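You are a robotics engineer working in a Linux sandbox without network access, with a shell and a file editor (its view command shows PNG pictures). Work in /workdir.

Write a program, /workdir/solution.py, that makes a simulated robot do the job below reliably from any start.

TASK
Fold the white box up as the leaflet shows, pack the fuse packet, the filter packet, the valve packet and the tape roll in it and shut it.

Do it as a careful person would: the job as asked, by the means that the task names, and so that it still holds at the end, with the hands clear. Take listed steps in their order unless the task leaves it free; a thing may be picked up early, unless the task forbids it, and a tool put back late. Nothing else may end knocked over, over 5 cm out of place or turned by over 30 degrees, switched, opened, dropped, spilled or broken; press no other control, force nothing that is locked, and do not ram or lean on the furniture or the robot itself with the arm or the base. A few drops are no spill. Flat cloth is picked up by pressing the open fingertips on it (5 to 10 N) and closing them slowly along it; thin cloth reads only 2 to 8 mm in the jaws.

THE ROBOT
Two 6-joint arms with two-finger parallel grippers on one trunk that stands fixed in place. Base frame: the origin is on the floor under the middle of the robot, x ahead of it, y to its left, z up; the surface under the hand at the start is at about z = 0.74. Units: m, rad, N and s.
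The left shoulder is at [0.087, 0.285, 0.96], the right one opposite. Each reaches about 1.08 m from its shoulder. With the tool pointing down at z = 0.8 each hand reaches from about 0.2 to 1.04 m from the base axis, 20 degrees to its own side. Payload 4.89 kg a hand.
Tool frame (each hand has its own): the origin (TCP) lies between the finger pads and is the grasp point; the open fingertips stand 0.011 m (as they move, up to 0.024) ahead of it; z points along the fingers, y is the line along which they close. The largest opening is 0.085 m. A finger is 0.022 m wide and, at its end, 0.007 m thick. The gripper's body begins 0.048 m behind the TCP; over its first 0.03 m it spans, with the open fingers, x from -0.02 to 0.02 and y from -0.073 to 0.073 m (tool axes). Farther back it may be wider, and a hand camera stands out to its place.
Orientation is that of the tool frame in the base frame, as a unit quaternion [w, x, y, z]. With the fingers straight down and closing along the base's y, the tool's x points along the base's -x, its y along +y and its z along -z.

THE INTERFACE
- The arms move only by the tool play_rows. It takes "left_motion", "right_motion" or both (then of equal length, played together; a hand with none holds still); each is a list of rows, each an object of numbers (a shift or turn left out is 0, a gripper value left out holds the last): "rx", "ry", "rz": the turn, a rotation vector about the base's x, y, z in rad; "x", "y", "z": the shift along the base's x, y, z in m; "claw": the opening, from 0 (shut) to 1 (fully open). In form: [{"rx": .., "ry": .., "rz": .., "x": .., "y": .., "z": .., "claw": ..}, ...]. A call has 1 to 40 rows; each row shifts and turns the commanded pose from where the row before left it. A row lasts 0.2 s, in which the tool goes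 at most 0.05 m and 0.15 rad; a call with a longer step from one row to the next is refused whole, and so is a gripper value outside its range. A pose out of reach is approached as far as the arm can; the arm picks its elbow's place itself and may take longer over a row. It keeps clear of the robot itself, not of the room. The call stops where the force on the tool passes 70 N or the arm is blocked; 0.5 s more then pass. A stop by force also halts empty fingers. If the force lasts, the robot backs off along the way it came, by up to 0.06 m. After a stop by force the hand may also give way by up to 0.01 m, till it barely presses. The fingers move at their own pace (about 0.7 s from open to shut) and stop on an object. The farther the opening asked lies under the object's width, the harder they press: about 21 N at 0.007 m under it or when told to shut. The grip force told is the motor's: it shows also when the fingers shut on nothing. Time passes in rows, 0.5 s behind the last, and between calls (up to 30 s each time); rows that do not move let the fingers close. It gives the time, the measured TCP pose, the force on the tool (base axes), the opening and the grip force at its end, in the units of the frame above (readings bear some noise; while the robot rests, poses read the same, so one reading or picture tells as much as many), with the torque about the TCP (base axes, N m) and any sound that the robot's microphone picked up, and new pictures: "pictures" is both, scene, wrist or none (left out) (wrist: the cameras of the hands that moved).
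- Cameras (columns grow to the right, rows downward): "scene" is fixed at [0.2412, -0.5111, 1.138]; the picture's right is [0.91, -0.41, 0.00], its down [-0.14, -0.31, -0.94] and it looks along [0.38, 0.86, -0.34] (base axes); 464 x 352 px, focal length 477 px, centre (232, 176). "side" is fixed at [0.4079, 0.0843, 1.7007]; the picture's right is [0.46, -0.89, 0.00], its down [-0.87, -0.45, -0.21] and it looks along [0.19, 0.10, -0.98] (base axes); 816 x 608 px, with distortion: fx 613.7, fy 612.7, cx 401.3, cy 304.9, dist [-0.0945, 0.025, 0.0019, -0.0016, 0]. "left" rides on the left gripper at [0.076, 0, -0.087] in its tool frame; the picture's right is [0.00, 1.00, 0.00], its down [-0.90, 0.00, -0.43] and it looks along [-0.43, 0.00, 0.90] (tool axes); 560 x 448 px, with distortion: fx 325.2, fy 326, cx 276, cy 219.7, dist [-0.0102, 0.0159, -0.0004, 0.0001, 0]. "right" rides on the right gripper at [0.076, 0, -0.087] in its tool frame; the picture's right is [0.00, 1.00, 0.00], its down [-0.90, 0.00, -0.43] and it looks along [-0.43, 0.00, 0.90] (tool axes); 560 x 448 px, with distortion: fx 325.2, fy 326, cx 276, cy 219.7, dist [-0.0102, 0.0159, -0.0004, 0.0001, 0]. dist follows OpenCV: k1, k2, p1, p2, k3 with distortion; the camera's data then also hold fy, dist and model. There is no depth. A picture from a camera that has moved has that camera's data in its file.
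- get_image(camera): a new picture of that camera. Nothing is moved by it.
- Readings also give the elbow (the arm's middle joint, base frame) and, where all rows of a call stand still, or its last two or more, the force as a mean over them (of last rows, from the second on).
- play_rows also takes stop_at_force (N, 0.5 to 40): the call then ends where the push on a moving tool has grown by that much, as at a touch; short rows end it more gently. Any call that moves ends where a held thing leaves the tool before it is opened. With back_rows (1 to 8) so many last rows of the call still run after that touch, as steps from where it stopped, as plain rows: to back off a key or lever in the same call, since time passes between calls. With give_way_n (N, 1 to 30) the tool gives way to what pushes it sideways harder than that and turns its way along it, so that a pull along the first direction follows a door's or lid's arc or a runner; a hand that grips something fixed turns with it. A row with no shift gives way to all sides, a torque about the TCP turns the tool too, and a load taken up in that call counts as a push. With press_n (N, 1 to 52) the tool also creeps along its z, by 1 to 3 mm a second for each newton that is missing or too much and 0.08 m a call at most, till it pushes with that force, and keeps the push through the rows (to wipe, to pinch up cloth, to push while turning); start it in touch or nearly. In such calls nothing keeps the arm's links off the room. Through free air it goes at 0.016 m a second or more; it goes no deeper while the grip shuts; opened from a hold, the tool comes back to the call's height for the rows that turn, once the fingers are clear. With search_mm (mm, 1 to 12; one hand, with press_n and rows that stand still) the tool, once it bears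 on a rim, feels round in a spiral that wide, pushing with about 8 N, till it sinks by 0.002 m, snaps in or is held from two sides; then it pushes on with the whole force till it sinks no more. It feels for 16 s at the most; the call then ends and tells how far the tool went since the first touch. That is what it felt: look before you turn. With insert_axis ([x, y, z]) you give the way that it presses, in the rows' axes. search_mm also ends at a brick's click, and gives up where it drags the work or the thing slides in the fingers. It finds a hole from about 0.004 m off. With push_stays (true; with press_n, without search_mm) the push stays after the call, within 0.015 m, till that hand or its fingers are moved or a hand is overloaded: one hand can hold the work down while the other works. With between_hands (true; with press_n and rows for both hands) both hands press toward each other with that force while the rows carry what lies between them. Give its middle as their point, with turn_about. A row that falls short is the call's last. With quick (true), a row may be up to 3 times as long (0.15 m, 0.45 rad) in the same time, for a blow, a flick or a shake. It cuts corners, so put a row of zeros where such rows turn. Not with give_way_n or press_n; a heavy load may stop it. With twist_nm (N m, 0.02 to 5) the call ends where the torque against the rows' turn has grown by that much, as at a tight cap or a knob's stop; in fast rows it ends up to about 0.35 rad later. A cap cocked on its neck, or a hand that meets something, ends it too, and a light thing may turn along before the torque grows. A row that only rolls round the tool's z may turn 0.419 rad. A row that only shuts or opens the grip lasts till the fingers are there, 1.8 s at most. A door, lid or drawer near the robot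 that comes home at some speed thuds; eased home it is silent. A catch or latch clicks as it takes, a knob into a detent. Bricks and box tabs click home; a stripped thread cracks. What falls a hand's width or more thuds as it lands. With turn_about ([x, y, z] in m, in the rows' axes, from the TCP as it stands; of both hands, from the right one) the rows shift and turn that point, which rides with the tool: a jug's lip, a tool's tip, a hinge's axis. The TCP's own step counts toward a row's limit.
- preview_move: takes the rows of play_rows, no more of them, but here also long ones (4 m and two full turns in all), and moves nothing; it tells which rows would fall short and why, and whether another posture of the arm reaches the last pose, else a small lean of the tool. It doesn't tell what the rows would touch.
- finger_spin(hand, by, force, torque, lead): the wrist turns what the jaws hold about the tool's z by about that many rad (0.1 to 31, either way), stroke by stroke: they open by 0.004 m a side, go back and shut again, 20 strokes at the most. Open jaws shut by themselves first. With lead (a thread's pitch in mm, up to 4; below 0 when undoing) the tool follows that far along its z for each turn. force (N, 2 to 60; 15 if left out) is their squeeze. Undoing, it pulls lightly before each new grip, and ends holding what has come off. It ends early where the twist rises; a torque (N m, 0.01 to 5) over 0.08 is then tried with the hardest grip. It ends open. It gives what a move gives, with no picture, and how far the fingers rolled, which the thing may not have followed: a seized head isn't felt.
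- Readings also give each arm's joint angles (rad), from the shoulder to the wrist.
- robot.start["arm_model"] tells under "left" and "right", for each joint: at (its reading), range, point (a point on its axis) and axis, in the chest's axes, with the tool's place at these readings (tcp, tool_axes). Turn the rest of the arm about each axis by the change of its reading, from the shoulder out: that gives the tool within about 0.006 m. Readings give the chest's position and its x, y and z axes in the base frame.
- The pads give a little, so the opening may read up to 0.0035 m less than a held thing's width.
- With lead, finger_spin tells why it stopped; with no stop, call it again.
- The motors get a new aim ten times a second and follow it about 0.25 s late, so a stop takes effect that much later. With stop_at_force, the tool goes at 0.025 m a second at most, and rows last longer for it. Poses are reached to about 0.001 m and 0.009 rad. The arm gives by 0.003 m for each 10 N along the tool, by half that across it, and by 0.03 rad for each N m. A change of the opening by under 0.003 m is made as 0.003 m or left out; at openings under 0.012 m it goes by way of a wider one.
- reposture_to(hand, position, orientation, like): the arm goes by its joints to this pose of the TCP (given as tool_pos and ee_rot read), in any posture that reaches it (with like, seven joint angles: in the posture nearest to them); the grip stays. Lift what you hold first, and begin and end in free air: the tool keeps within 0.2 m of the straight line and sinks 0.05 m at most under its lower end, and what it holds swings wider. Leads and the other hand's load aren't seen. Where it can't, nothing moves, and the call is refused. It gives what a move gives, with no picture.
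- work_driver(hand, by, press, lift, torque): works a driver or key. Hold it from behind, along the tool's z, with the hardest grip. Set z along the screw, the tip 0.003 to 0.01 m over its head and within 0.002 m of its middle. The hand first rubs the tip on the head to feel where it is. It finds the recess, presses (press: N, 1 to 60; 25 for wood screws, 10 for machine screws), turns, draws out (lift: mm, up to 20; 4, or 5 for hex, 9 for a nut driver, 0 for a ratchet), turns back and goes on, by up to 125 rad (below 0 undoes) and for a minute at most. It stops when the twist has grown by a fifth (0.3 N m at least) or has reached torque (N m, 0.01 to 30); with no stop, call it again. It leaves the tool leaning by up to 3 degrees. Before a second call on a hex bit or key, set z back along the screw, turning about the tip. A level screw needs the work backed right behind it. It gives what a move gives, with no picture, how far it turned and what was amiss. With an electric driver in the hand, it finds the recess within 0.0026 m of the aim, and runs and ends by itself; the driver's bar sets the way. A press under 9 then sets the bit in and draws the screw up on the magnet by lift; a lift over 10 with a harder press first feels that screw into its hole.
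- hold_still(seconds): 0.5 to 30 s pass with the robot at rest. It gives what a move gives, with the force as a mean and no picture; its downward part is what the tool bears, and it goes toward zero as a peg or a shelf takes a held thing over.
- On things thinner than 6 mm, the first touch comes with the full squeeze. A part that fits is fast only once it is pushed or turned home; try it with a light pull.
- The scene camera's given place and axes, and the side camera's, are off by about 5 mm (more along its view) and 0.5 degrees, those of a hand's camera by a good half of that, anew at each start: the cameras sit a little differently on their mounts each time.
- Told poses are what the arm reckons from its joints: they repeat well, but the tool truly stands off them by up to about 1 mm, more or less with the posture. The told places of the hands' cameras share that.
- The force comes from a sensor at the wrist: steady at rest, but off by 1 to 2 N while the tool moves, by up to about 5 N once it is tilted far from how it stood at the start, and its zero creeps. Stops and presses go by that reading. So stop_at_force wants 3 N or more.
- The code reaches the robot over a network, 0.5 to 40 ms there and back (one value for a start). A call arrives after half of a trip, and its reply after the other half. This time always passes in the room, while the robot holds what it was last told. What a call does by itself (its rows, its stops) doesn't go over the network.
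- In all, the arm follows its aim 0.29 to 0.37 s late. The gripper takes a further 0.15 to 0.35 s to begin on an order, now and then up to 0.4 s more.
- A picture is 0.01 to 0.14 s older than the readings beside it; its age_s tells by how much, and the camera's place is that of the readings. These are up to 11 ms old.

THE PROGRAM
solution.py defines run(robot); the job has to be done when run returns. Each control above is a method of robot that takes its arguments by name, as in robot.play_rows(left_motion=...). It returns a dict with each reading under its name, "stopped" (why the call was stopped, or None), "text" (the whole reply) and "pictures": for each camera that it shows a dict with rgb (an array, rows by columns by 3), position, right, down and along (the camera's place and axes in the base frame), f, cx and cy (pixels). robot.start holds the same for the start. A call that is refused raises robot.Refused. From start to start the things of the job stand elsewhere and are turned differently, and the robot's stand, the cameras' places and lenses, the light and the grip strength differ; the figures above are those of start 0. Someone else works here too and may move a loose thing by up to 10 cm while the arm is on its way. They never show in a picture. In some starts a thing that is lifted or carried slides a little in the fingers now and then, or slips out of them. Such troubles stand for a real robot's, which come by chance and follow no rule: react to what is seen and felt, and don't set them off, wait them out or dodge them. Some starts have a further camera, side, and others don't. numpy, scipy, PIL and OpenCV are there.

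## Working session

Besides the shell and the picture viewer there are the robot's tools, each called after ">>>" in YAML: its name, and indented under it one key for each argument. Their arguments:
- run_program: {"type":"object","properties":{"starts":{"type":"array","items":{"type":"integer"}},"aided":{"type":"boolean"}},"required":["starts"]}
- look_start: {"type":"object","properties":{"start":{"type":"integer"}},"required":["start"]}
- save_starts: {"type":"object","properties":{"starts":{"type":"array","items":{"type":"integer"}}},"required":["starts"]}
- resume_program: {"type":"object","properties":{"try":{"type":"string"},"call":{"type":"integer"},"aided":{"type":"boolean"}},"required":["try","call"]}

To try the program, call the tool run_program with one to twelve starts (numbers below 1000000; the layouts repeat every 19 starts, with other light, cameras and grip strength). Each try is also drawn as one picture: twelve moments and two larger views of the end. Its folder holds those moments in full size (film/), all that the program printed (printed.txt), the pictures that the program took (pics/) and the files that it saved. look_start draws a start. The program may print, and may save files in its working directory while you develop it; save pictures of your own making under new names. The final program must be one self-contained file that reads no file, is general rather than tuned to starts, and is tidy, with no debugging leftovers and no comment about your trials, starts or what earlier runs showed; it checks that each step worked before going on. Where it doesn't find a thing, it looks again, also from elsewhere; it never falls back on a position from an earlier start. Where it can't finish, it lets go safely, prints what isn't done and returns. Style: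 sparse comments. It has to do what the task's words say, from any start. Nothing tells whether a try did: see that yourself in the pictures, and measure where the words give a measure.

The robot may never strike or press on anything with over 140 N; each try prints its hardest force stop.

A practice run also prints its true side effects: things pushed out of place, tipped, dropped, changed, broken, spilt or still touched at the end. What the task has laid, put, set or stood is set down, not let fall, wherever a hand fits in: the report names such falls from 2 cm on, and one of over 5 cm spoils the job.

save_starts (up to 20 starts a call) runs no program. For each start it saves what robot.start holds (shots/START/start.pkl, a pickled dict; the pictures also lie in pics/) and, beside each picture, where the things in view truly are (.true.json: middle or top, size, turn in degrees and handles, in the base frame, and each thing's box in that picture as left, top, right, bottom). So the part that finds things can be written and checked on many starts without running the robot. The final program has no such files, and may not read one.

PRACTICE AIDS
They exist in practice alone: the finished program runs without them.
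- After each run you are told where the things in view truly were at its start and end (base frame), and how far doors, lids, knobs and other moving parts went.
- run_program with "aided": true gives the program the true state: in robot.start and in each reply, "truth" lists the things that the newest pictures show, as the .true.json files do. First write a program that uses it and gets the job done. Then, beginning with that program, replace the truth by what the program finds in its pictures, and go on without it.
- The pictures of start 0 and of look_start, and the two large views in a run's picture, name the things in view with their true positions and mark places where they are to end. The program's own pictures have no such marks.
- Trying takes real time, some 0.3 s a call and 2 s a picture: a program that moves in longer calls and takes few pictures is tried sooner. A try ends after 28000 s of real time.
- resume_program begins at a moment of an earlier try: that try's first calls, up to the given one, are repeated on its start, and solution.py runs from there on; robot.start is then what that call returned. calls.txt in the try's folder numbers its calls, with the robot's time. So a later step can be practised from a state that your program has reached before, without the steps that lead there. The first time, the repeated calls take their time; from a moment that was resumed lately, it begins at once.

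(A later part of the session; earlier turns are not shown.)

```bash
cd /workdir; ls; wc -l src/*; cat src/p3_arms.py
```

```text
__pycache__
dev.py
e1.py
e10.py
e11.py
e12.py
e13.py
e14.py
e15.py
e16.py
e17.py
e2.py
e3.py
e4.py
e5.py
e6.py
e7.py
e8.py
e9.py
ed.py
mk.sh
mk2.sh
mont.py
pics
pr.sh
runs
see.py
shots
solution.py
src
start0
t1.py
t2.py
t3.py
t4.py
t5.py
t6.py
t7.py
tl.py
top.py
v
vt.py
x.py
xlib.py
   84 src/dev_hook.py
   43 src/p0_head.py
  306 src/p1_see.py
  112 src/p2_things.py
  229 src/p3_arms.py
  560 src/p4_job.py
 1334 total
# ---------------------------------------------------------------- the arms

DOWN = Rotation.from_matrix(np.diag([-1.0, 1.0, -1.0]))
UPRIGHT = turn(0)
TIP = 24.0
OPEN = 85.0
FINGERTIP = np.array([(x, y, 0) for x in (-11, 11) for y in (-7.5, 7.5)], float)


def within_reach(hand, point):
    """The point, drawn toward the shoulder if an upright hand cannot get there."""
    shoulder = vec(60, 420 if hand == 'left' else -420, point[2])
    reach = np.hypot(np.sqrt(817 ** 2 - (point[2] - TABLE + 46) ** 2) + 100, 133) - 8
    return shoulder + (point - shoulder) * min(1, reach / np.linalg.norm(point - shoulder))


class Arms:
    """A pose is the place of the shut fingertips, the hand's turn from straight down and maybe an opening."""

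    def __init__(self, robot):
        self.robot, self.last = robot, robot.start
        self.height = dict.fromkeys(HANDS, 0.0)
        self.mounts = {hand: np.zeros(6) for hand in HANDS}
        self.opening = {hand: self.gap(hand) for hand in HANDS}
        self.aim = {hand: self.tool(hand) for hand in HANDS}
        self.clicks = 0

    def tool(self, hand):
        w, x, y, z = self.last[hand + '_ee_rot']
        return 1000 * vec(*self.last[hand + '_tool_pos']), Rotation.from_quat([x, y, z, w])

    def tip(self, hand, tool=None):
        place, rotation = tool or self.tool(hand)
        return place + rotation.apply(TIP * Z) - self.height[hand] * Z

    def pose(self, hand):
        return self.tip(hand, self.aim[hand]), self.aim[hand][1] * DOWN.inv()

    def force(self, hand):
        return vec(*self.last[hand + '_contact_force'])

    def is_holding(self, hand):
        return self.last[hand + '_grasp_force'] > 3 and self.gap(hand) > 1.5

    def gap(self, hand):
        return 1000 * self.last[hand + '_opening']

    def rows(self, paths, step, swing):
        aim, opening = dict(self.aim), dict(self.opening)
        rows = {hand: [] for hand in paths}
        for index in range(max(map(len, paths.values()))):
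            legs = {}
            for hand, path in paths.items():
                point, attitude, *wide = path[min(index, len(path) - 1)]
                rotation = attitude * DOWN
                place = point + self.height[hand] * Z - rotation.apply(TIP * Z)
                legs[hand] = place - aim[hand][0], (rotation * aim[hand][1].inv()).as_rotvec(), wide
                aim[hand] = place, rotation
            count = int(np.ceil(max(max(np.linalg.norm(shift) / step, np.linalg.norm(spin) / swing, 1e-6,
                                        abs(wide[0] - opening[hand]) / step if wide else 0)
                                    for hand, (shift, spin, wide) in legs.items())))
            for hand, (shift, spin, wide) in legs.items():
                row = dict(zip(('x', 'y', 'z', 'rx', 'ry', 'rz'), (np.r_[shift / 1000, spin] / count).tolist()))
                widths = np.linspace(opening[hand], wide[0], count + 1)[1:] if wide else ()
                rows[hand] += [{**row, 'claw': float(w / OPEN)} for w in widths] or [row] * count
                opening[hand] = wide[0] if wide else opening[hand]
        return rows, aim, opening

    def move(self, paths, step=40, swing=0.14, opening=None, settle=0, may_stop=False, **options):
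        """Go through these poses, step mm a row at most.  False if it was stopped and that is allowed."""
        rows, self.aim, self.opening = self.rows(paths, step, swing)
        for hand in paths:
            rows[hand] = rows[hand] + [{'x': 0.0}] * settle
            if opening is not None:
                rows[hand][0] = {**rows[hand][0], 'claw': float(opening / OPEN)}
                self.opening[hand] = opening
        total = max(map(len, rows.values()))
        for first in range(0, total, 40):
            self.last = self.robot.play_rows(**{hand + '_motion': each[first:first + 40] for hand, each in rows.items()},
                                             **(options if first + 40 >= total or may_stop else {}))
            self.clicks += self.last['text'].count('click')
            reason = self.last['stopped'] or ('out of reach' if 'out of reach' in self.last['text'] else None)
            if reason:
                for hand in HANDS if self.last['stopped'] else paths:
                    self.aim[hand] = self.tool(hand)
                for hand in paths:
                    self.opening[hand] = min(self.gap(hand), OPEN)
                if may_stop:
                    return False
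                raise Trouble(reason)
        return True

    def grip(self, hand, opening):
        self.move({hand: [self.pose(hand)]}, opening=opening, may_stop=True)

    def wait(self, seconds):
        self.last = self.robot.hold_still(seconds=seconds)

    def rise(self, hands, height, **options):
        paths = {}
        for hand in hands:
            point, attitude = self.pose(hand)
            if point[2] < TABLE + height - 1:
                paths[hand] = [(within_reach(hand, vec(*point[:2], TABLE + height)), attitude)]
        if paths:
            self.move(paths, **options)

    def look(self, poses):
        self.move({hand: [(within_reach(hand, point), attitude)] for hand, (point, attitude) in poses.items()},
                  opening=OPEN, settle=3, pictures='wrist')
        pictures = self.last['pictures']
        self.aim.update({hand: self.tool(hand) for hand in poses})
        return [View(hand, pictures[hand] if hand in pictures else self.robot.get_image(camera=hand)['pictures'][hand],
                     self.tool(hand), self.mounts[hand]) for hand in poses]


# ---------------------------------------------------------------- finger poses, in the box's axes

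def reaching(point, attitude, *ways):
    """The pose in which the fingertip's outline reaches just to the point in each of these ways."""
    outline = (attitude * DOWN).apply(FINGERTIP)
    return point - sum(way * (outline @ way).max() for way in ways), attitude


def give(attitude, force):
    """How far the arm yields to this force on the fingertip."""
    axis = attitude.apply(Z)
    along = axis * (axis @ force)
    return 0.3 * along + 0.55 * (force - along)


class Crease:
    """A panel that lies flat from its hinge outward, and the finger that folds it up with its side."""

    def __init__(self, hinge, outward, length, yaw, away=0 * V):
        self.hinge, self.outward, self.length, self.yaw, self.away = vec(*hinge), outward, length, yaw, away

    def underside(self, angle, radius, gap=0):
        c, n = cs(angle)
        depth = CARD / 2 + gap
        return self.hinge + self.outward * (radius * c + depth * n) + Z * (radius * n - depth * c)

    def finger(self, corner, angle, tilt):
        c, n = cs(tilt)
        sway = np.clip((angle - 35) / 3, 0, 12)
        return corner + 11 * (self.outward * c - Z * n), lean(self.away, sway) * lean(self.outward, tilt, self.yaw)

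    def at_edge(self, angle, push, rise=0):
        return self.finger(self.underside(angle, self.length) - self.outward * push + Z * rise, angle, 0)

    def on_face(self, angle, radius, tilt):
        c, n = cs(tilt)
        if angle < 90 - tilt:
            corner = self.underside(angle, self.length) - (self.length - radius) * (self.outward * n + Z * c)
        else:
            corner = self.underside(angle, radius, max(0, 22 * cs(angle + tilt - 180)[1]))
        return self.finger(vec(*corner[:2], max(corner[2], 22 * n + 1)), angle, tilt)

    def lifting(self, squeeze):
        """A hard push toward the hinge makes the edge stick to the finger, which then follows its arc."""
        shares = (0, 0.7), (6, 0.8), (12, 0.9), (20, 1), (30, 1), (40, 0.8), (50, 0.6), (60, 0.45)
        arc = [self.at_edge(a, squeeze * k * cs(a)[0], -0.57 * squeeze * k * cs(a)[1] - 0.7) for a, k in shares]
        return arc + [self.at_edge(70, 3, -7), self.at_edge(80, 2.5, -10), self.at_edge(90, 2.5, -13)]

    def over(self, angle):
        return self.on_face(angle, self.length - 13 + np.clip(angle - 120, 0, 30) / 10, np.clip((angle - 90) / 3, 0, 20))


def behind_ear(su, sv, angle, up=9):
    """The upright finger against the outside of an ear that is turned in by this angle."""
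    c, n = cs(angle)
    along, out = vec(-su * n, sv * c, 0), vec(su * c, sv * n, 0)
    section = np.vstack([FINGERTIP, FINGERTIP * [8 / 11, 12.5 / 7.5, 0]])
    return vec(su * 91.5, sv * 78.3, up) + along * 36 + out * (CARD / 2 + (section @ out).max()), UPRIGHT


def on_inner_wall(front, tilt, up=14):
    c, n = cs(front)
    return vec(0, -81.5 - 55 * c, 1.5 + 55 * n) + lean(-V, tilt).apply(up * Z), lean(-V, tilt)


def front_face(angle, radius):
    c, n = cs(angle)
    return vec(0, -81.5 - radius * c - 1.5 * n, 1.5 + radius * n - 1.5 * c)


def jaws(point, tilt, opening):
    """Open jaws with the outer finger's tip at this point; the tips draw back as they open."""
    attitude = lean(-V, tilt)
    drawn_back = 0.93 * (57 - np.sqrt(57 ** 2 - (opening / 2 - 5) ** 2))
    return point + attitude.apply(vec(0, opening / 2, -drawn_back)), attitude, opening


def jaws_round_wall(front, inner, radius):
    """One finger outside the front wall, the other on the inner wall that rolls over it."""
    outer = front_face(front, radius)
    c, n = cs(180 - front - inner)
    span = on_inner_wall(front, 0, 0)[0] + 31 * vec(0, c, n) + 1.5 * vec(0, -n, c) - outer
    return jaws(outer, np.degrees(np.arctan2(span[2], span[1])), np.linalg.norm(span))


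def on_flap(lid, up=20):
    c, n = cs(lid)
    attitude = lean(-V, lid - 28)
    return vec(0, 81.5 + 201.1 * c, 1.5 + 201.1 * n) + attitude.apply(up * Z), attitude


def behind_lid(back, lid, radius, tilt=25):
    c, n = cs(back)
    return Crease((0, 81.5 + 48.1 * c, 1.5 + 48.1 * n), V, 153, -90).on_face(back + lid, radius, tilt)


def on_lid_hinge(lid, radius, force, slant):
    """The fingertip flat on the lid astride its hinge: it pins the box and sets the lid's angle."""
    attitude = lean(V, 90 - lid, -90)
    c, n = cs(90 + lid)
    point = vec(0, 81.5, 49.6) + radius * vec(0, c, n) + 1.5 * vec(0, n, -c)
    return point - give(attitude, force * lean(V, slant).apply(Z)), attitude


def against_flap(lid, flap, radius=26):
    """The finger's corner on the outside of the flap."""
    c, n = cs(90 + lid)
    hinge = vec(0, 81.5 + 153 * c, 49.6 + 153 * n)
    c, n = cs(90 + lid + flap)
    attitude = lean(-V, 15, 90)
    return hinge + radius * vec(0, c, n) + 1.5 * vec(0, n, -c) - attitude.apply(11 * U), attitude
```

```bash
cd /workdir; cat src/p4_job.py | head -520
```

```text
# ---------------------------------------------------------------- the job

ASIDE = {'left': (vec(450, 330, TABLE + 330), UPRIGHT), 'right': (vec(450, -620, TABLE + 360), UPRIGHT)}
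SLOTS = {'fuse packet': (-33, 35), 'filter packet': (33, 35), 'valve packet': (-33, -28), 'tape roll': (33, -28)}
SIDES, WINGS = ('far side', 'near side'), ('far wing', 'near wing')
EARS = ('far front ear', 'near front ear', 'far back ear', 'near back ear')
LOCKED = {'front': 89.5, 'rim': 78.5, 'inner': 100.5, **dict.fromkeys(SIDES, 91.5), **dict.fromkeys(EARS[:2], 89.5)}
LID_SEARCH = [[{'back': back, 'lid': lid} for back in (0, 15, 30, 40, 50, 60, 75, 89) for lid in range(-8, 101, 3)]]

# Where the two hands look from: each one's v, and their height.
OVER_ALL, OVER_BACK, OVER_LID = (255, -100, 200), (110, -190, 200), (255, -100, 260)

# Who folds which panel, pushing how far into its edge, and where and how the other hand pins the card meanwhile.
CREASES = {
    'far side': ('left', Crease((91.5, 0, 1.5), U, 47.8, 0, V), 15, (0, -45), lean(-V, 30)),
    'near side': ('right', Crease((-91.5, 0, 1.5), -U, 47.8, 0, -V), 15, (0, 50), lean(V, 30)),
    'far wing': ('left', Crease((87, 217, 1.5), U, 40, 0, V), 15, (0, 170), lean(-V, 25)),
    'near wing': ('right', Crease((-87, 217, 1.5), -U, 40, 0, -V), 15, (0, 265), lean(V, 30)),
    'inner': ('right', Crease((0, -135, 1.5), -V, 46.7, 90), 20, (0, 15), lean(V, 30)),
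    'flap': ('left', Crease((0, 282.6, 1.5), V, 40.5, -90), 15, (0, 175), lean(-V, 25)),
}


def other(hand):
    return HANDS[hand == 'left']


class Job:
    def __init__(self, robot):
        self.arms = Arms(robot)
        self.carton = Carton().but({'x': 500, 'y': 100})
        self.edge, self.whites, self.things = 0, {}, {}
        self.carrier, self.tabs_home = None, False

    # ------------------------------------------------------------ common moves

    def go(self, paths, step=40, **options):
        return self.arms.move({hand: [self.carton.pose(*pose) for pose in path] for hand, path in paths.items()},
                              step, **options)

    def hover(self, poses, height=90, opening=0):
        self.go({hand: [(vec(*point[:2], height), attitude)] for hand, (point, attitude) in poses.items()},
                opening=opening)

    def hold(self, hand, spot, attitude, force, brace=0 * Z):
        """Pin the card with a fingertip that hovers above the spot, and brace it with a sideways force."""
        touch = reaching(vec(*spot, CARD), attitude, -Z)[0]
        self.go({hand: [(touch + 4 * Z, attitude)]}, 14)
        free = self.arms.force(hand)
        point = touch - give(attitude, force * Z)
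        self.go({hand: [(point, attitude)]}, 4)
        missing = force * Z - brace - turn(-self.carton['yaw']).apply(self.arms.force(hand) - free)
        self.go({hand: [(point - give(attitude, missing), attitude)]}, 4)

    def inspect(self, searches=(), stations=OVER_ALL):
        """Clear the hands and measure the box's place and these folds."""
        left, right, height = stations
        self.arms.rise(HANDS, height - 100, step=25)
        for shift in (0, 50, -50):
            views = self.arms.look({'left': self.carton.pose(vec(shift, left, height), turn(-90)),
                                    'right': self.carton.pose(vec(shift, right, height), turn(90))})
            self.carton = measure(self.carton, views, searches)
            total, count = support(self.carton, views)
            if total > max(0.4 * count, 40):
                return
        raise Trouble('the box does not look as it should')

    def until(self, done, action, searches, tries=3, stations=OVER_ALL):
        """Do the action and look, as often as it takes for the box to be as wanted."""
        for _ in range(tries):
            if done():
                return
            try:
                action()
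            except Trouble as trouble:
                print('Interrupted:', trouble)
                self.let_go()
            self.inspect(searches, stations)
        if not done():
            raise Trouble('it did not take after several tries')

    def let_go(self):
        """Set down what is being carried, open the jaws that hold something and lift both hands."""
        arms = self.arms
        for hand in HANDS:
            if hand == self.carrier and arms.is_holding(hand):
                point, attitude = arms.pose(hand)
                arms.move({hand: [(vec(*point[:2], TABLE + 3.5), attitude)]}, 5, may_stop=True, stop_at_force=8)
            if arms.is_holding(hand):
                arms.grip(hand, min(arms.gap(hand) + 22, OPEN))
        self.carrier = None
        arms.rise(HANDS, 100, step=12, may_stop=True)

    # ------------------------------------------------------------ looking round

    def sweep(self, x):
        return self.arms.look({'left': (vec(x, 300, TABLE + 330), UPRIGHT), 'right': (vec(x, -20, TABLE + 330), UPRIGHT)})

    def survey(self):
        arms = self.arms
        arms.rise(HANDS, 330)
        views = self.sweep(600) + arms.look({'left': (vec(360, 250, TABLE + 330), lean(U, 22)),
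                                             'right': (vec(360, -150, TABLE + 330), lean(U, 22))})
        self.carton = refine(locate(self.carton, views, np.arange(-70, 71, 3)), views)
        views += self.look_over_blank(90)
        self.carton = refine(locate(self.carton, views[-2:], np.arange(-70, 71, 3)), views, mounts=arms.mounts)
        total, count = support(self.carton, views)
        if total < max(0.4 * count, 100):
            raise Trouble('the flat box is not to be seen')
        self.whites = {hand: white_of(self.carton, [view for view in views if view.hand == hand]) for hand in HANDS}
        self.edge = table_edge(self.carton, views[2:4])
        self.things = {name: find_thing(name, views, self.whites, self.edge) for name in GOODS}
        for name in GOODS:
            if self.things[name] is None:
                self.search(name)

    def look_over_blank(self, yaw):
        x, y, _ = self.carton.world(70 * V)
        x, y = np.clip(x, 400, 680), np.clip(y, 0, 220)
        return self.arms.look({'left': (vec(x, y + 170, TABLE + 230), turn(-yaw)),
                               'right': (vec(x, y - 170, TABLE + 230), turn(yaw))})

    def search(self, name):
        self.arms.rise(HANDS, 330)
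        for x, y in ((0, 0), (0, -300), (200, 0), (200, -300), (350, 0), (100, 100), (100, -450)):
            x = np.clip(self.edge + 100 + x, 380, 720)
            views = self.arms.look({'left': (vec(x, y + 300, TABLE + 330), UPRIGHT),
                                    'right': (vec(x, y - 20, TABLE + 330), UPRIGHT)})
            self.things[name] = find_thing(name, views, self.whites, self.edge)
            if self.things[name]:
                return
        raise Trouble(f'the {name} is not to be found')

    # ------------------------------------------------------------ handling the goods

    def grasp(self, thing):
        """The best way to take a thing: its room, the hand's yaw and the width in the jaws."""
        obstacles = [each.outline() for each in self.things.values() if each and each.name != thing.name]
        if self.carton['front'] > 45:
            obstacles.append(self.carton.world(rectangle(180, 150))[:, :2])
        points = np.vstack(obstacles) - thing.place
        if thing.name == 'tape roll':
            ways = [(yaw, thing.size[1], abs(yaw) / 60) for yaw in range(-60, 91, 30)]
        else:
            ways = [(thing.yaw, thing.size[1], 0), (fold_angle(thing.yaw + 90), thing.size[0], 6)]
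        rated = []
        for yaw, width, dislike in ways:
            offsets = np.abs(points @ turn(yaw).as_matrix()[:2, :2]) - [11, width / 2 + 16]
            rated.append((min(offsets.max(1).min(), 8) - dislike, yaw, width))
        return max(rated)

    def sight(self, name, hand):
        """Hover over a thing and look closely.  True if it lies flat right under the hand."""
        thing = self.things[name]
        views = self.arms.look({hand: (vec(*thing.place, TABLE + 100), turn(self.grasp(thing)[1]))})
        seen = find_thing(name, views, self.whites, self.edge)
        if seen is None:
            self.search(name)
            return False
        self.things[name] = seen
        if np.linalg.norm(seen.place - thing.place) > 25:
            return False
        if not seen.flat:
            self.topple(seen, hand)
        return seen.flat

    def topple(self, thing, hand):
        attitude = turn(thing.yaw)
        way = attitude.apply(V)
        start = vec(*thing.place, TABLE + thing.size[2] - 7) - way * (thing.size[1] / 2 + 18)
        self.arms.move({hand: [(start + 50 * Z, attitude)]}, opening=0, settle=3)
        self.arms.move({hand: [(start, attitude), (start + 36 * way, attitude)]}, 5, may_stop=True, stop_at_force=10)
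        self.arms.rise([hand], 100)

    def take(self, name, hand):
        """Grip the thing and return how far the hand is turned against its length."""
        thing, arms = self.things[name], self.arms
        _, yaw, width = self.grasp(thing)
        point, attitude = vec(*thing.place, TABLE + 3.5), turn(yaw)
        arms.move({hand: [(point + 65 * Z, attitude)]}, opening=min(width + 18, OPEN))
        arms.move({hand: [(point + 22 * Z, attitude)]}, 15)
        arms.move({hand: [(point, attitude)]}, 5, may_stop=True, stop_at_force=8)
        if arms.tip(hand)[2] > TABLE + 12:
            raise Trouble(f'the fingers met something beside the {name}')
        arms.grip(hand, width - (11 if name == 'tape roll' else 5.5))
        if not arms.is_holding(hand) or arms.gap(hand) > width + 5:
            raise Trouble(f'the grip missed the {name}')
        self.carrier = hand
        return 0 if name == 'tape roll' else fold_angle(yaw - thing.yaw)

    def set_down(self, name, hand, route, point, yaw, twist):
        """Carry the held thing along the route, a list of points, and let go of it at the last point."""
        arms, thing = self.arms, self.things[name]
        width, attitude = arms.gap(hand), turn(yaw + twist)
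        arms.rise([hand], route[0][2] - TABLE, step=15)
        arms.move({hand: [(place, attitude) for place in route]}, 30)
        if not arms.is_holding(hand):
            raise Trouble(f'the {name} slipped')
        arms.move({hand: [(point + 22 * Z, attitude)]}, 15)
        arms.move({hand: [(point, attitude)]}, 5, may_stop=True, stop_at_force=10)
        arms.grip(hand, width + 10)
        self.carrier, self.things[name] = None, Thing(name, thing.size, point[:2], yaw)
        arms.rise([hand], 100, step=25)

    def reach_for(self, name):
        """The hand that reaches the thing best; the other one makes way."""
        x, y = self.things[name].place
        hand = 'right' if y < 0 or np.hypot(x - 60, y + 420) < 780 else 'left'
        if np.linalg.norm(self.arms.pose(other(hand))[0] - ASIDE[other(hand)][0]) > 5:
            self.arms.rise(HANDS, 200)
            self.arms.move({other(hand): [ASIDE[other(hand)]]}, 50)
        return hand

    def fetch(self, name, deliver):
        """Take the thing and deliver it, looking for it anew whenever it is lost."""
        for _ in range(8):
            hand = self.reach_for(name)
            try:
                if self.sight(name, hand) and deliver(name, hand, self.take(name, hand)):
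                    return
            except Trouble as trouble:
                print('Interrupted:', trouble)
                if self.things[name] is None:
                    raise
                self.things[name].place = self.arms.tip(hand)[:2]
                self.let_go()
        raise Trouble(f'the {name} could not be moved')

    def parking(self, name):
        row, column = divmod(list(GOODS).index(name), 2)
        return vec(max(360, self.edge + 70) + 80 * column, -345 + 75 * row, TABLE + 3.5)

    def park(self, name, hand, twist):
        spot = self.parking(name)
        corner = vec(spot[0] + 30, np.clip(self.things[name].place[1], -150, 100), TABLE + 32)
        self.set_down(name, hand, [corner, spot + 28 * Z], spot, 0, twist)
        return True

    def clear_goods(self):
        waiting = list(GOODS)
        while waiting:
            name = max(waiting, key=lambda each: self.grasp(self.things[each])[0] - self.things[each].place[1] / 1000)
            self.fetch(name, self.park)
            waiting.remove(name)

    # ------------------------------------------------------------ laying the blank straight

    def square_blank(self):
        arms = self.arms
        arms.rise(HANDS, 230)
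        arms.move({'left': [ASIDE['left']]}, 50)
        goal = vec(max(390, self.edge + 150), 20, 0)
        for _ in range(5):
            views = self.look_over_blank(90)
            self.carton = refine(locate(self.carton, views, np.arange(-70, 71, 3)), views)
            if np.abs(vec(*(self.carton[k] for k in ('x', 'y', 'yaw'))) - goal).max() < 6:
                break
            self.shift_blank(goal)
        else:
            raise Trouble('the blank would not be moved')
        views += self.look_over_blank(0) + self.look_over_blank(-90)
        self.carton = refine(self.carton, views, mounts=arms.mounts)
        self.feel_heights()
        self.inspect()

    def shift_blank(self, goal):
        """Squeeze the blank lightly between its two end edges and slide it."""
        ends = {}
        for hand, v, out in (('left', 323.4, V), ('right', -181.7, -V)):
            u = np.clip((520 - self.carton.world(v * V)[0]) / 2, -55, 55) if hand == 'left' else 0
            x, y, _ = self.carton.world(vec(u, v, 0))
            wrist = turn(-self.carton['yaw']).apply(vec(max(390 - x, 0), min(420 - y, 0), 0))
            wrist -= out * max(wrist @ out, 0)
            span = np.linalg.norm(wrist) + 1e-9
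            attitude = lean(wrist / span, np.degrees(np.arctan2(span, 266)), -90 * out[1])
            ends[hand] = *reaching(vec(u, v, 0), attitude, -Z, -out), out

        def poses(gap, height):
            return {hand: [(point + gap * out + height * Z, attitude)] for hand, (point, attitude, out) in ends.items()}

        self.go(poses(12, 90), opening=0)
        self.go(poses(12, 8), 14)
        self.go(poses(12, 0), 3)
        self.go(poses(-3.5, 0), 4)
        start = vec(*(self.carton[k] for k in ('x', 'y', 'yaw')))
        stages = [self.carton.but(dict(zip(('x', 'y', 'yaw'), place))) for place in np.linspace(start, goal, 9)[1:]]
        self.arms.move({hand: [stage.pose(*path[0]) for stage in stages] for hand, path in poses(-3.5, 0).items()}, 10)
        self.carton = stages[-1]
        self.go(poses(10, 2), 4)
        self.arms.rise(HANDS, 60, step=25)

    def feel_heights(self):
        """Touch the card with each fingertip to learn how high it really stands."""
        arms = self.arms
        poses = {'left': (vec(0, 200, 0), UPRIGHT), 'right': (vec(0, -50, 0), UPRIGHT)}
        self.hover(poses)
        self.go({hand: [(point + 10 * Z, attitude)] for hand, (point, attitude) in poses.items()}, 14)
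        for hand, (point, attitude) in poses.items():
            if self.go({hand: [(point - 6 * Z, attitude)]}, 1, may_stop=True, stop_at_force=4):
                raise Trouble('the table is not where it seems')
            arms.height[hand] += arms.tip(hand)[2] - TABLE - CARD + 0.2
            self.go({hand: [(point + 10 * Z, attitude)]})

    # ------------------------------------------------------------ folding

    def fold(self, name, top, dwell):
        """Fold a flat panel over to the angle top, against a finger that pins the card."""
        worker, crease, squeeze, spot, attitude = CREASES[name]
        self.hover({worker: crease.at_edge(0, -8), other(worker): (vec(*spot), attitude)})
        self.hold(other(worker), spot, attitude, 52, brace=crease.outward * (1.8 * squeeze - 20))
        self.go({worker: [crease.at_edge(0, -8, 8)]}, 14)
        self.go({worker: [crease.at_edge(0, -8, -0.7)]}, 3)
        self.go({worker: crease.lifting(squeeze)}, 4)
        self.go({worker: [crease.over(angle) for angle in np.linspace(100, top, 1 + int(top - 93) // 8)]}, 3)
        self.arms.wait(dwell)
        self.go({worker: [crease.over(angle) for angle in np.linspace(top, 90, 5)]
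                 + [crease.at_edge(90, -12, -10), crease.at_edge(45, -12, -5)]}, 10)

    def fold_each(self, names, top, dwell, least):
        for name in names:
            self.until(lambda: self.carton[name] >= least, partial(self.fold, name, top, dwell),
                       span([name], -10, 130) + span(family(name)[1:], -70, 30), tries=4)

    def fold_sides(self):
        self.fold_each(SIDES, 170, 6, 83)

    def fold_ears(self):
        for end, sv, worker, top, dwell, least in (('front', -1, 'right', 155, 1, 68), ('back', 1, 'left', 160, 5, 86)):
            ears = {f'far {end} ear': 1, f'near {end} ear': -1}

            def push():
                spot, attitude = (0, -48 * sv), lean(-sv * V, 30)
                for count, name in enumerate(name for name in ears if self.carton[name] < least):
                    first = min(self.carton[name] - 28, 45)
                    finger = partial(behind_ear, ears[name], sv)
                    if count == 0:
                        self.hover({worker: finger(first), other(worker): (vec(*spot), attitude)})
                        self.hold(other(worker), spot, attitude, 22)
                    self.go({worker: [finger(first, 90), finger(first, 60)]})
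                    self.go({worker: [finger(angle) for angle in np.linspace(first, top, 15)]}, 12)
                    self.arms.wait(dwell)
                    self.go({worker: [finger(angle) for angle in np.linspace(top, 50, 6)] + [finger(50, 90)]}, 20)

            self.until(lambda: min(self.carton[name] for name in ears) >= least, push,
                       span(SIDES, 60, 105) + span(ears, -60, 120), stations=OVER_BACK if end == 'back' else OVER_ALL)

    def fold_inner_wall(self):
        self.fold_each(['inner'], 165, 1, 70)

    def lock_front_wall(self):
        def roll():
            self.tabs_home = False
            self.wrap_front_wall()
            self.press_tabs_home()

        self.until(lambda: self.tabs_home and self.carton['front'] > 75, roll, span(['front'], 0, 100))
        self.carton = self.carton.but(LOCKED)
        self.inspect()

    def wrap_front_wall(self):
        """Raise the front wall and roll the inner wall over it by shutting the jaws round both."""
        spot, attitude = (0, 25), lean(V, 35)
        self.go({'left': [(vec(*spot, 90), attitude)], 'right': [on_inner_wall(0, 8, 90)]}, opening=0)
        self.hold('left', spot, attitude, 30)
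        if self.carton['front'] < 18:
            self.go({'right': [on_inner_wall(0, 8, 70)]}, opening=38, settle=3)
            self.go({'right': [on_inner_wall(0, 8)]}, 14)
            self.arms.grip('right', 0)
            self.go({'right': [on_inner_wall(*at) for at in ((10, 2), (20, -3), (30, -8), (40, -12), (50, -16), (60, -20))]}, 4)
            self.go({'right': [on_inner_wall(45, -17), on_inner_wall(25, -12)]}, 6)
            self.arms.grip('right', OPEN)
            self.go({'right': [on_inner_wall(25, -12, 40)]})
        else:
            self.go({'right': [jaws(vec(0, -160, 110), 10, OPEN)]})
        self.go({'right': [jaws(vec(0, v, z), tilt, OPEN) for v, z, tilt in ((-150, 40, 20), (-135, 20, 45), (-122, 8, 45))]}, 20)
        points = [vec(0, -115, 10), vec(0, -111, 17)] + [front_face(angle, 36) for angle in (45, 66, 82)]
        self.go({'right': [jaws(point, 55, OPEN) for point in points]}, 4)
        closing = [jaws(front_face(82, 36), 55, 48)]
        closing += [jaws_round_wall(*at) for at in ((82, 85, 35), (82, 105, 34), (82, 130, 32), (85, 150, 28))]
        closing += [jaws(vec(0, -84, 24), 0, 14), jaws(vec(0, -82.5, 20), 0, 0), (vec(0, -78, 12), UPRIGHT, 0)]
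        for pose in closing:
            if not any(self.go({'right': [pose]}, 4, swing=0.06, may_stop=True) for _ in range(3)):
                raise Trouble('the inner wall jams')
        self.carton = self.carton.but(LOCKED)

    def press_tabs_home(self):
        """With the double wall pinched, press on its top till the tabs click, then draw the box aside by it."""
        arms = self.arms
        arms.rise(['left'], 90, step=20)
        attitude = lean(turn(20).apply(U), 38)

        def finger(height):
            return reaching(vec(60, -77, height), attitude, -Z)

        self.go({'left': [finger(90), finger(58)]}, 25)
        before, free = arms.clicks, arms.force('left')[2]
        for height in (48, 45, 42, 39, *range(37, 22, -2)):
            self.go({'left': [finger(height)]}, 2)
            if arms.force('left')[2] - free > 58 or arms.clicks - before >= 2:
                break
        self.tabs_home = arms.clicks - before >= 2
        self.go({'left': [finger(90), (vec(60, 120, 120), UPRIGHT)]}, 25)
        if self.tabs_home:
            self.carton = self.carton.but({'y': -50, 'yaw': 0})
            self.go({'right': [(vec(0, -78, 13), UPRIGHT)]}, 12)
        arms.grip('right', 34)

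    def crease_lid(self):
        """The wings get a full crease; the flap keeps some spring, which later holds the lid shut."""
        def crease_flap():
            rest = self.carton['flap']
            self.fold('flap', 120 + (2 * (60 - rest) if rest > 45 else 0), 2)

        self.fold_each(WINGS, 178, 6, 88)
        self.until(lambda: self.carton['flap'] >= 56, crease_flap, span(['flap'], -10, 130))

    def raise_back_wall(self):
        def push():
            spot, attitude = (0, 15), lean(-V, 20, 90)
            self.go({'right': [(vec(*spot, 100), attitude)], 'left': [(vec(0, 330, 200), turn(-45))]}, opening=0)
            self.hold('right', spot, attitude, 20)
            if self.carton['back'] < 8:
                self.go({'left': [on_flap(0, 70)]}, opening=34)
                self.go({'left': [on_flap(0)]}, 14)
                self.arms.grip('left', 0)
                self.go({'left': [on_flap(angle) for angle in (10, 20, 30, 45, 58, 40, 22)]}, 12)
                self.arms.grip('left', 42)
                self.go({'left': [on_flap(22, 70), (vec(0, 330, 150), turn(-45))]})
            point, attitude = behind_lid(11, 5, 140)
            self.go({'left': [(point + vec(0, 50, 60), attitude), (point + 45 * V, attitude)]}, 25, opening=0)
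            self.go({'left': [behind_lid(*at) for at in ((12, 5, 135), (22, 14, 135), (35, 20, 130), (52, 24, 125),
                                                         (66, 24, 90), (80, 22, 45), (90, 18, 20), (93, 16, 18))]}, 15)
            self.arms.wait(4)
            point, attitude = behind_lid(40, 6, 120)
            self.go({'left': [behind_lid(75, 16, 40), behind_lid(60, 14, 80), (point, attitude),
                              (point + 70 * V, attitude)]}, 15)
            self.arms.rise(['left'], 240)

        self.until(lambda: self.carton['back'] >= 30, push, LID_SEARCH, stations=OVER_LID)

    # ------------------------------------------------------------ packing and shutting

    def stow(self, name, hand, twist):
        if abs(twist) > 45:
            return not self.park(name, hand, twist)
        u, v = SLOTS[name]
        route = [vec(u, -135, 32), vec(u, -135, 64), vec(u, v, 64)]
        if self.carton.local(self.arms.tip(hand))[1] > -135:
            route = route[2:]
        self.set_down(name, hand, list(self.carton.world(route)), self.carton.world(vec(u, v, CARD + 3.5)),
                      self.carton['yaw'] + 90, twist)
        return True

    def is_packed(self, name):
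        thing = self.things[name]
        u, v, _ = self.carton.local(thing.corners()).T
        return thing.flat and np.abs(u).max() < 76 and -62 < v.min() and v.max() < 74

    def pack(self):
        for _ in range(4):
            for name in GOODS:
                if not self.is_packed(name):
                    self.fetch(name, self.stow)
            views = self.arms.look({'right': self.carton.pose(vec(0, 0, 170), turn(90))})
            for name in GOODS:
                self.things[name] = find_thing(name, views, self.whites, self.edge)
                if self.things[name] is None:
                    self.search(name)
            if all(map(self.is_packed, GOODS)):
                return self.inspect(LID_SEARCH, stations=OVER_LID)
        raise Trouble('not everything lies in the box')

    def shut(self):
        def is_shut():
            return self.carton['back'] >= 80 and self.carton['back'] + self.carton['lid'] >= 174

        self.until(is_shut, self.tuck_lid, LID_SEARCH + span(['flap'], 40, 100), stations=OVER_LID)

    def tuck_lid(self):
        self.bring_lid_over()
        if self.guide_flap_in():
            self.press_lid_home()
        self.go({'left': [(vec(0, 190, 120), turn(-90))], 'right': [(vec(0, -200, 120), lean(-V, 30, 90))]}, 20)
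        self.arms.wait(4)

    def bring_lid_over(self):
        """The right hand holds the box by its front wall till the left one pins it through the lid."""
        slant = lean(-V, 42, 90)
        wall = reaching(vec(0, -70.9, 51), slant, -Z)[0]
        back, lid = self.carton['back'], self.carton['lid']
        if lid < 25:
            path = [behind_lid(*at) for at in ((back, lid, 130), (65, 12, 130), (85, 18, 115), (90, 30, 90),
                                               (90, 45, 70), (90, 54, 55, 34))]
            path += [on_lid_hinge(55, 35, 5, 35), on_lid_hinge(55, 20, 8, 25)]
        else:
            path = [behind_lid(angle, lid, 14, 34) for angle in np.linspace(back, 90, 4)]
        point, attitude = path[0]
        self.go({'right': [(wall + 40 * Z, slant)], 'left': [(vec(0, point[1] + 70, 240), attitude)]}, opening=0)
        self.go({'right': [(wall + 4 * Z, slant)], 'left': [(point + 70 * V, attitude)]}, 25)
        self.go({'right': [(wall - 10 * Z, slant)]}, 3)
        self.go({'left': path}, 10)
        self.go({'left': [on_lid_hinge(55, 12, 14, 18), on_lid_hinge(55, 12, 42, 14)]}, 5)
        self.go({'right': [(wall + 3 * Z, slant)]}, 4)
        self.go({'right': [(vec(0, -140, 70), lean(-V, 30, 90))]})
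        self.go({'left': [on_lid_hinge(68, 12, 42, 8)]}, 5, swing=0.05)

    def guide_flap_in(self):
        """Bend the flap back past the wall's inner edge and lower the lid.  False if the flap is not felt."""
        def follow(*angles):
            self.go({'right': [against_flap(lid, flap) for lid, flap in angles],
                     'left': [on_lid_hinge(lid, 12, 42, 6) for lid, _ in angles]}, 3)

        point, attitude = against_flap(68, 58)
        self.go({'right': [(vec(0, -140, point[2] + 8), attitude), (point + vec(0, -10, 8), attitude)]}, 20, settle=2)
        free = self.arms.force('right')
        follow((68, 64), (68, 76), (68, 90), (69, 103))
        felt = (free - self.arms.force('right')) @ turn(self.carton['yaw']).apply(V) > 2
        if felt:
            follow((73, 104), (78, 102))
            self.go({'left': [on_lid_hinge(86, 12, 42, 4)]}, 3, swing=0.05)
```

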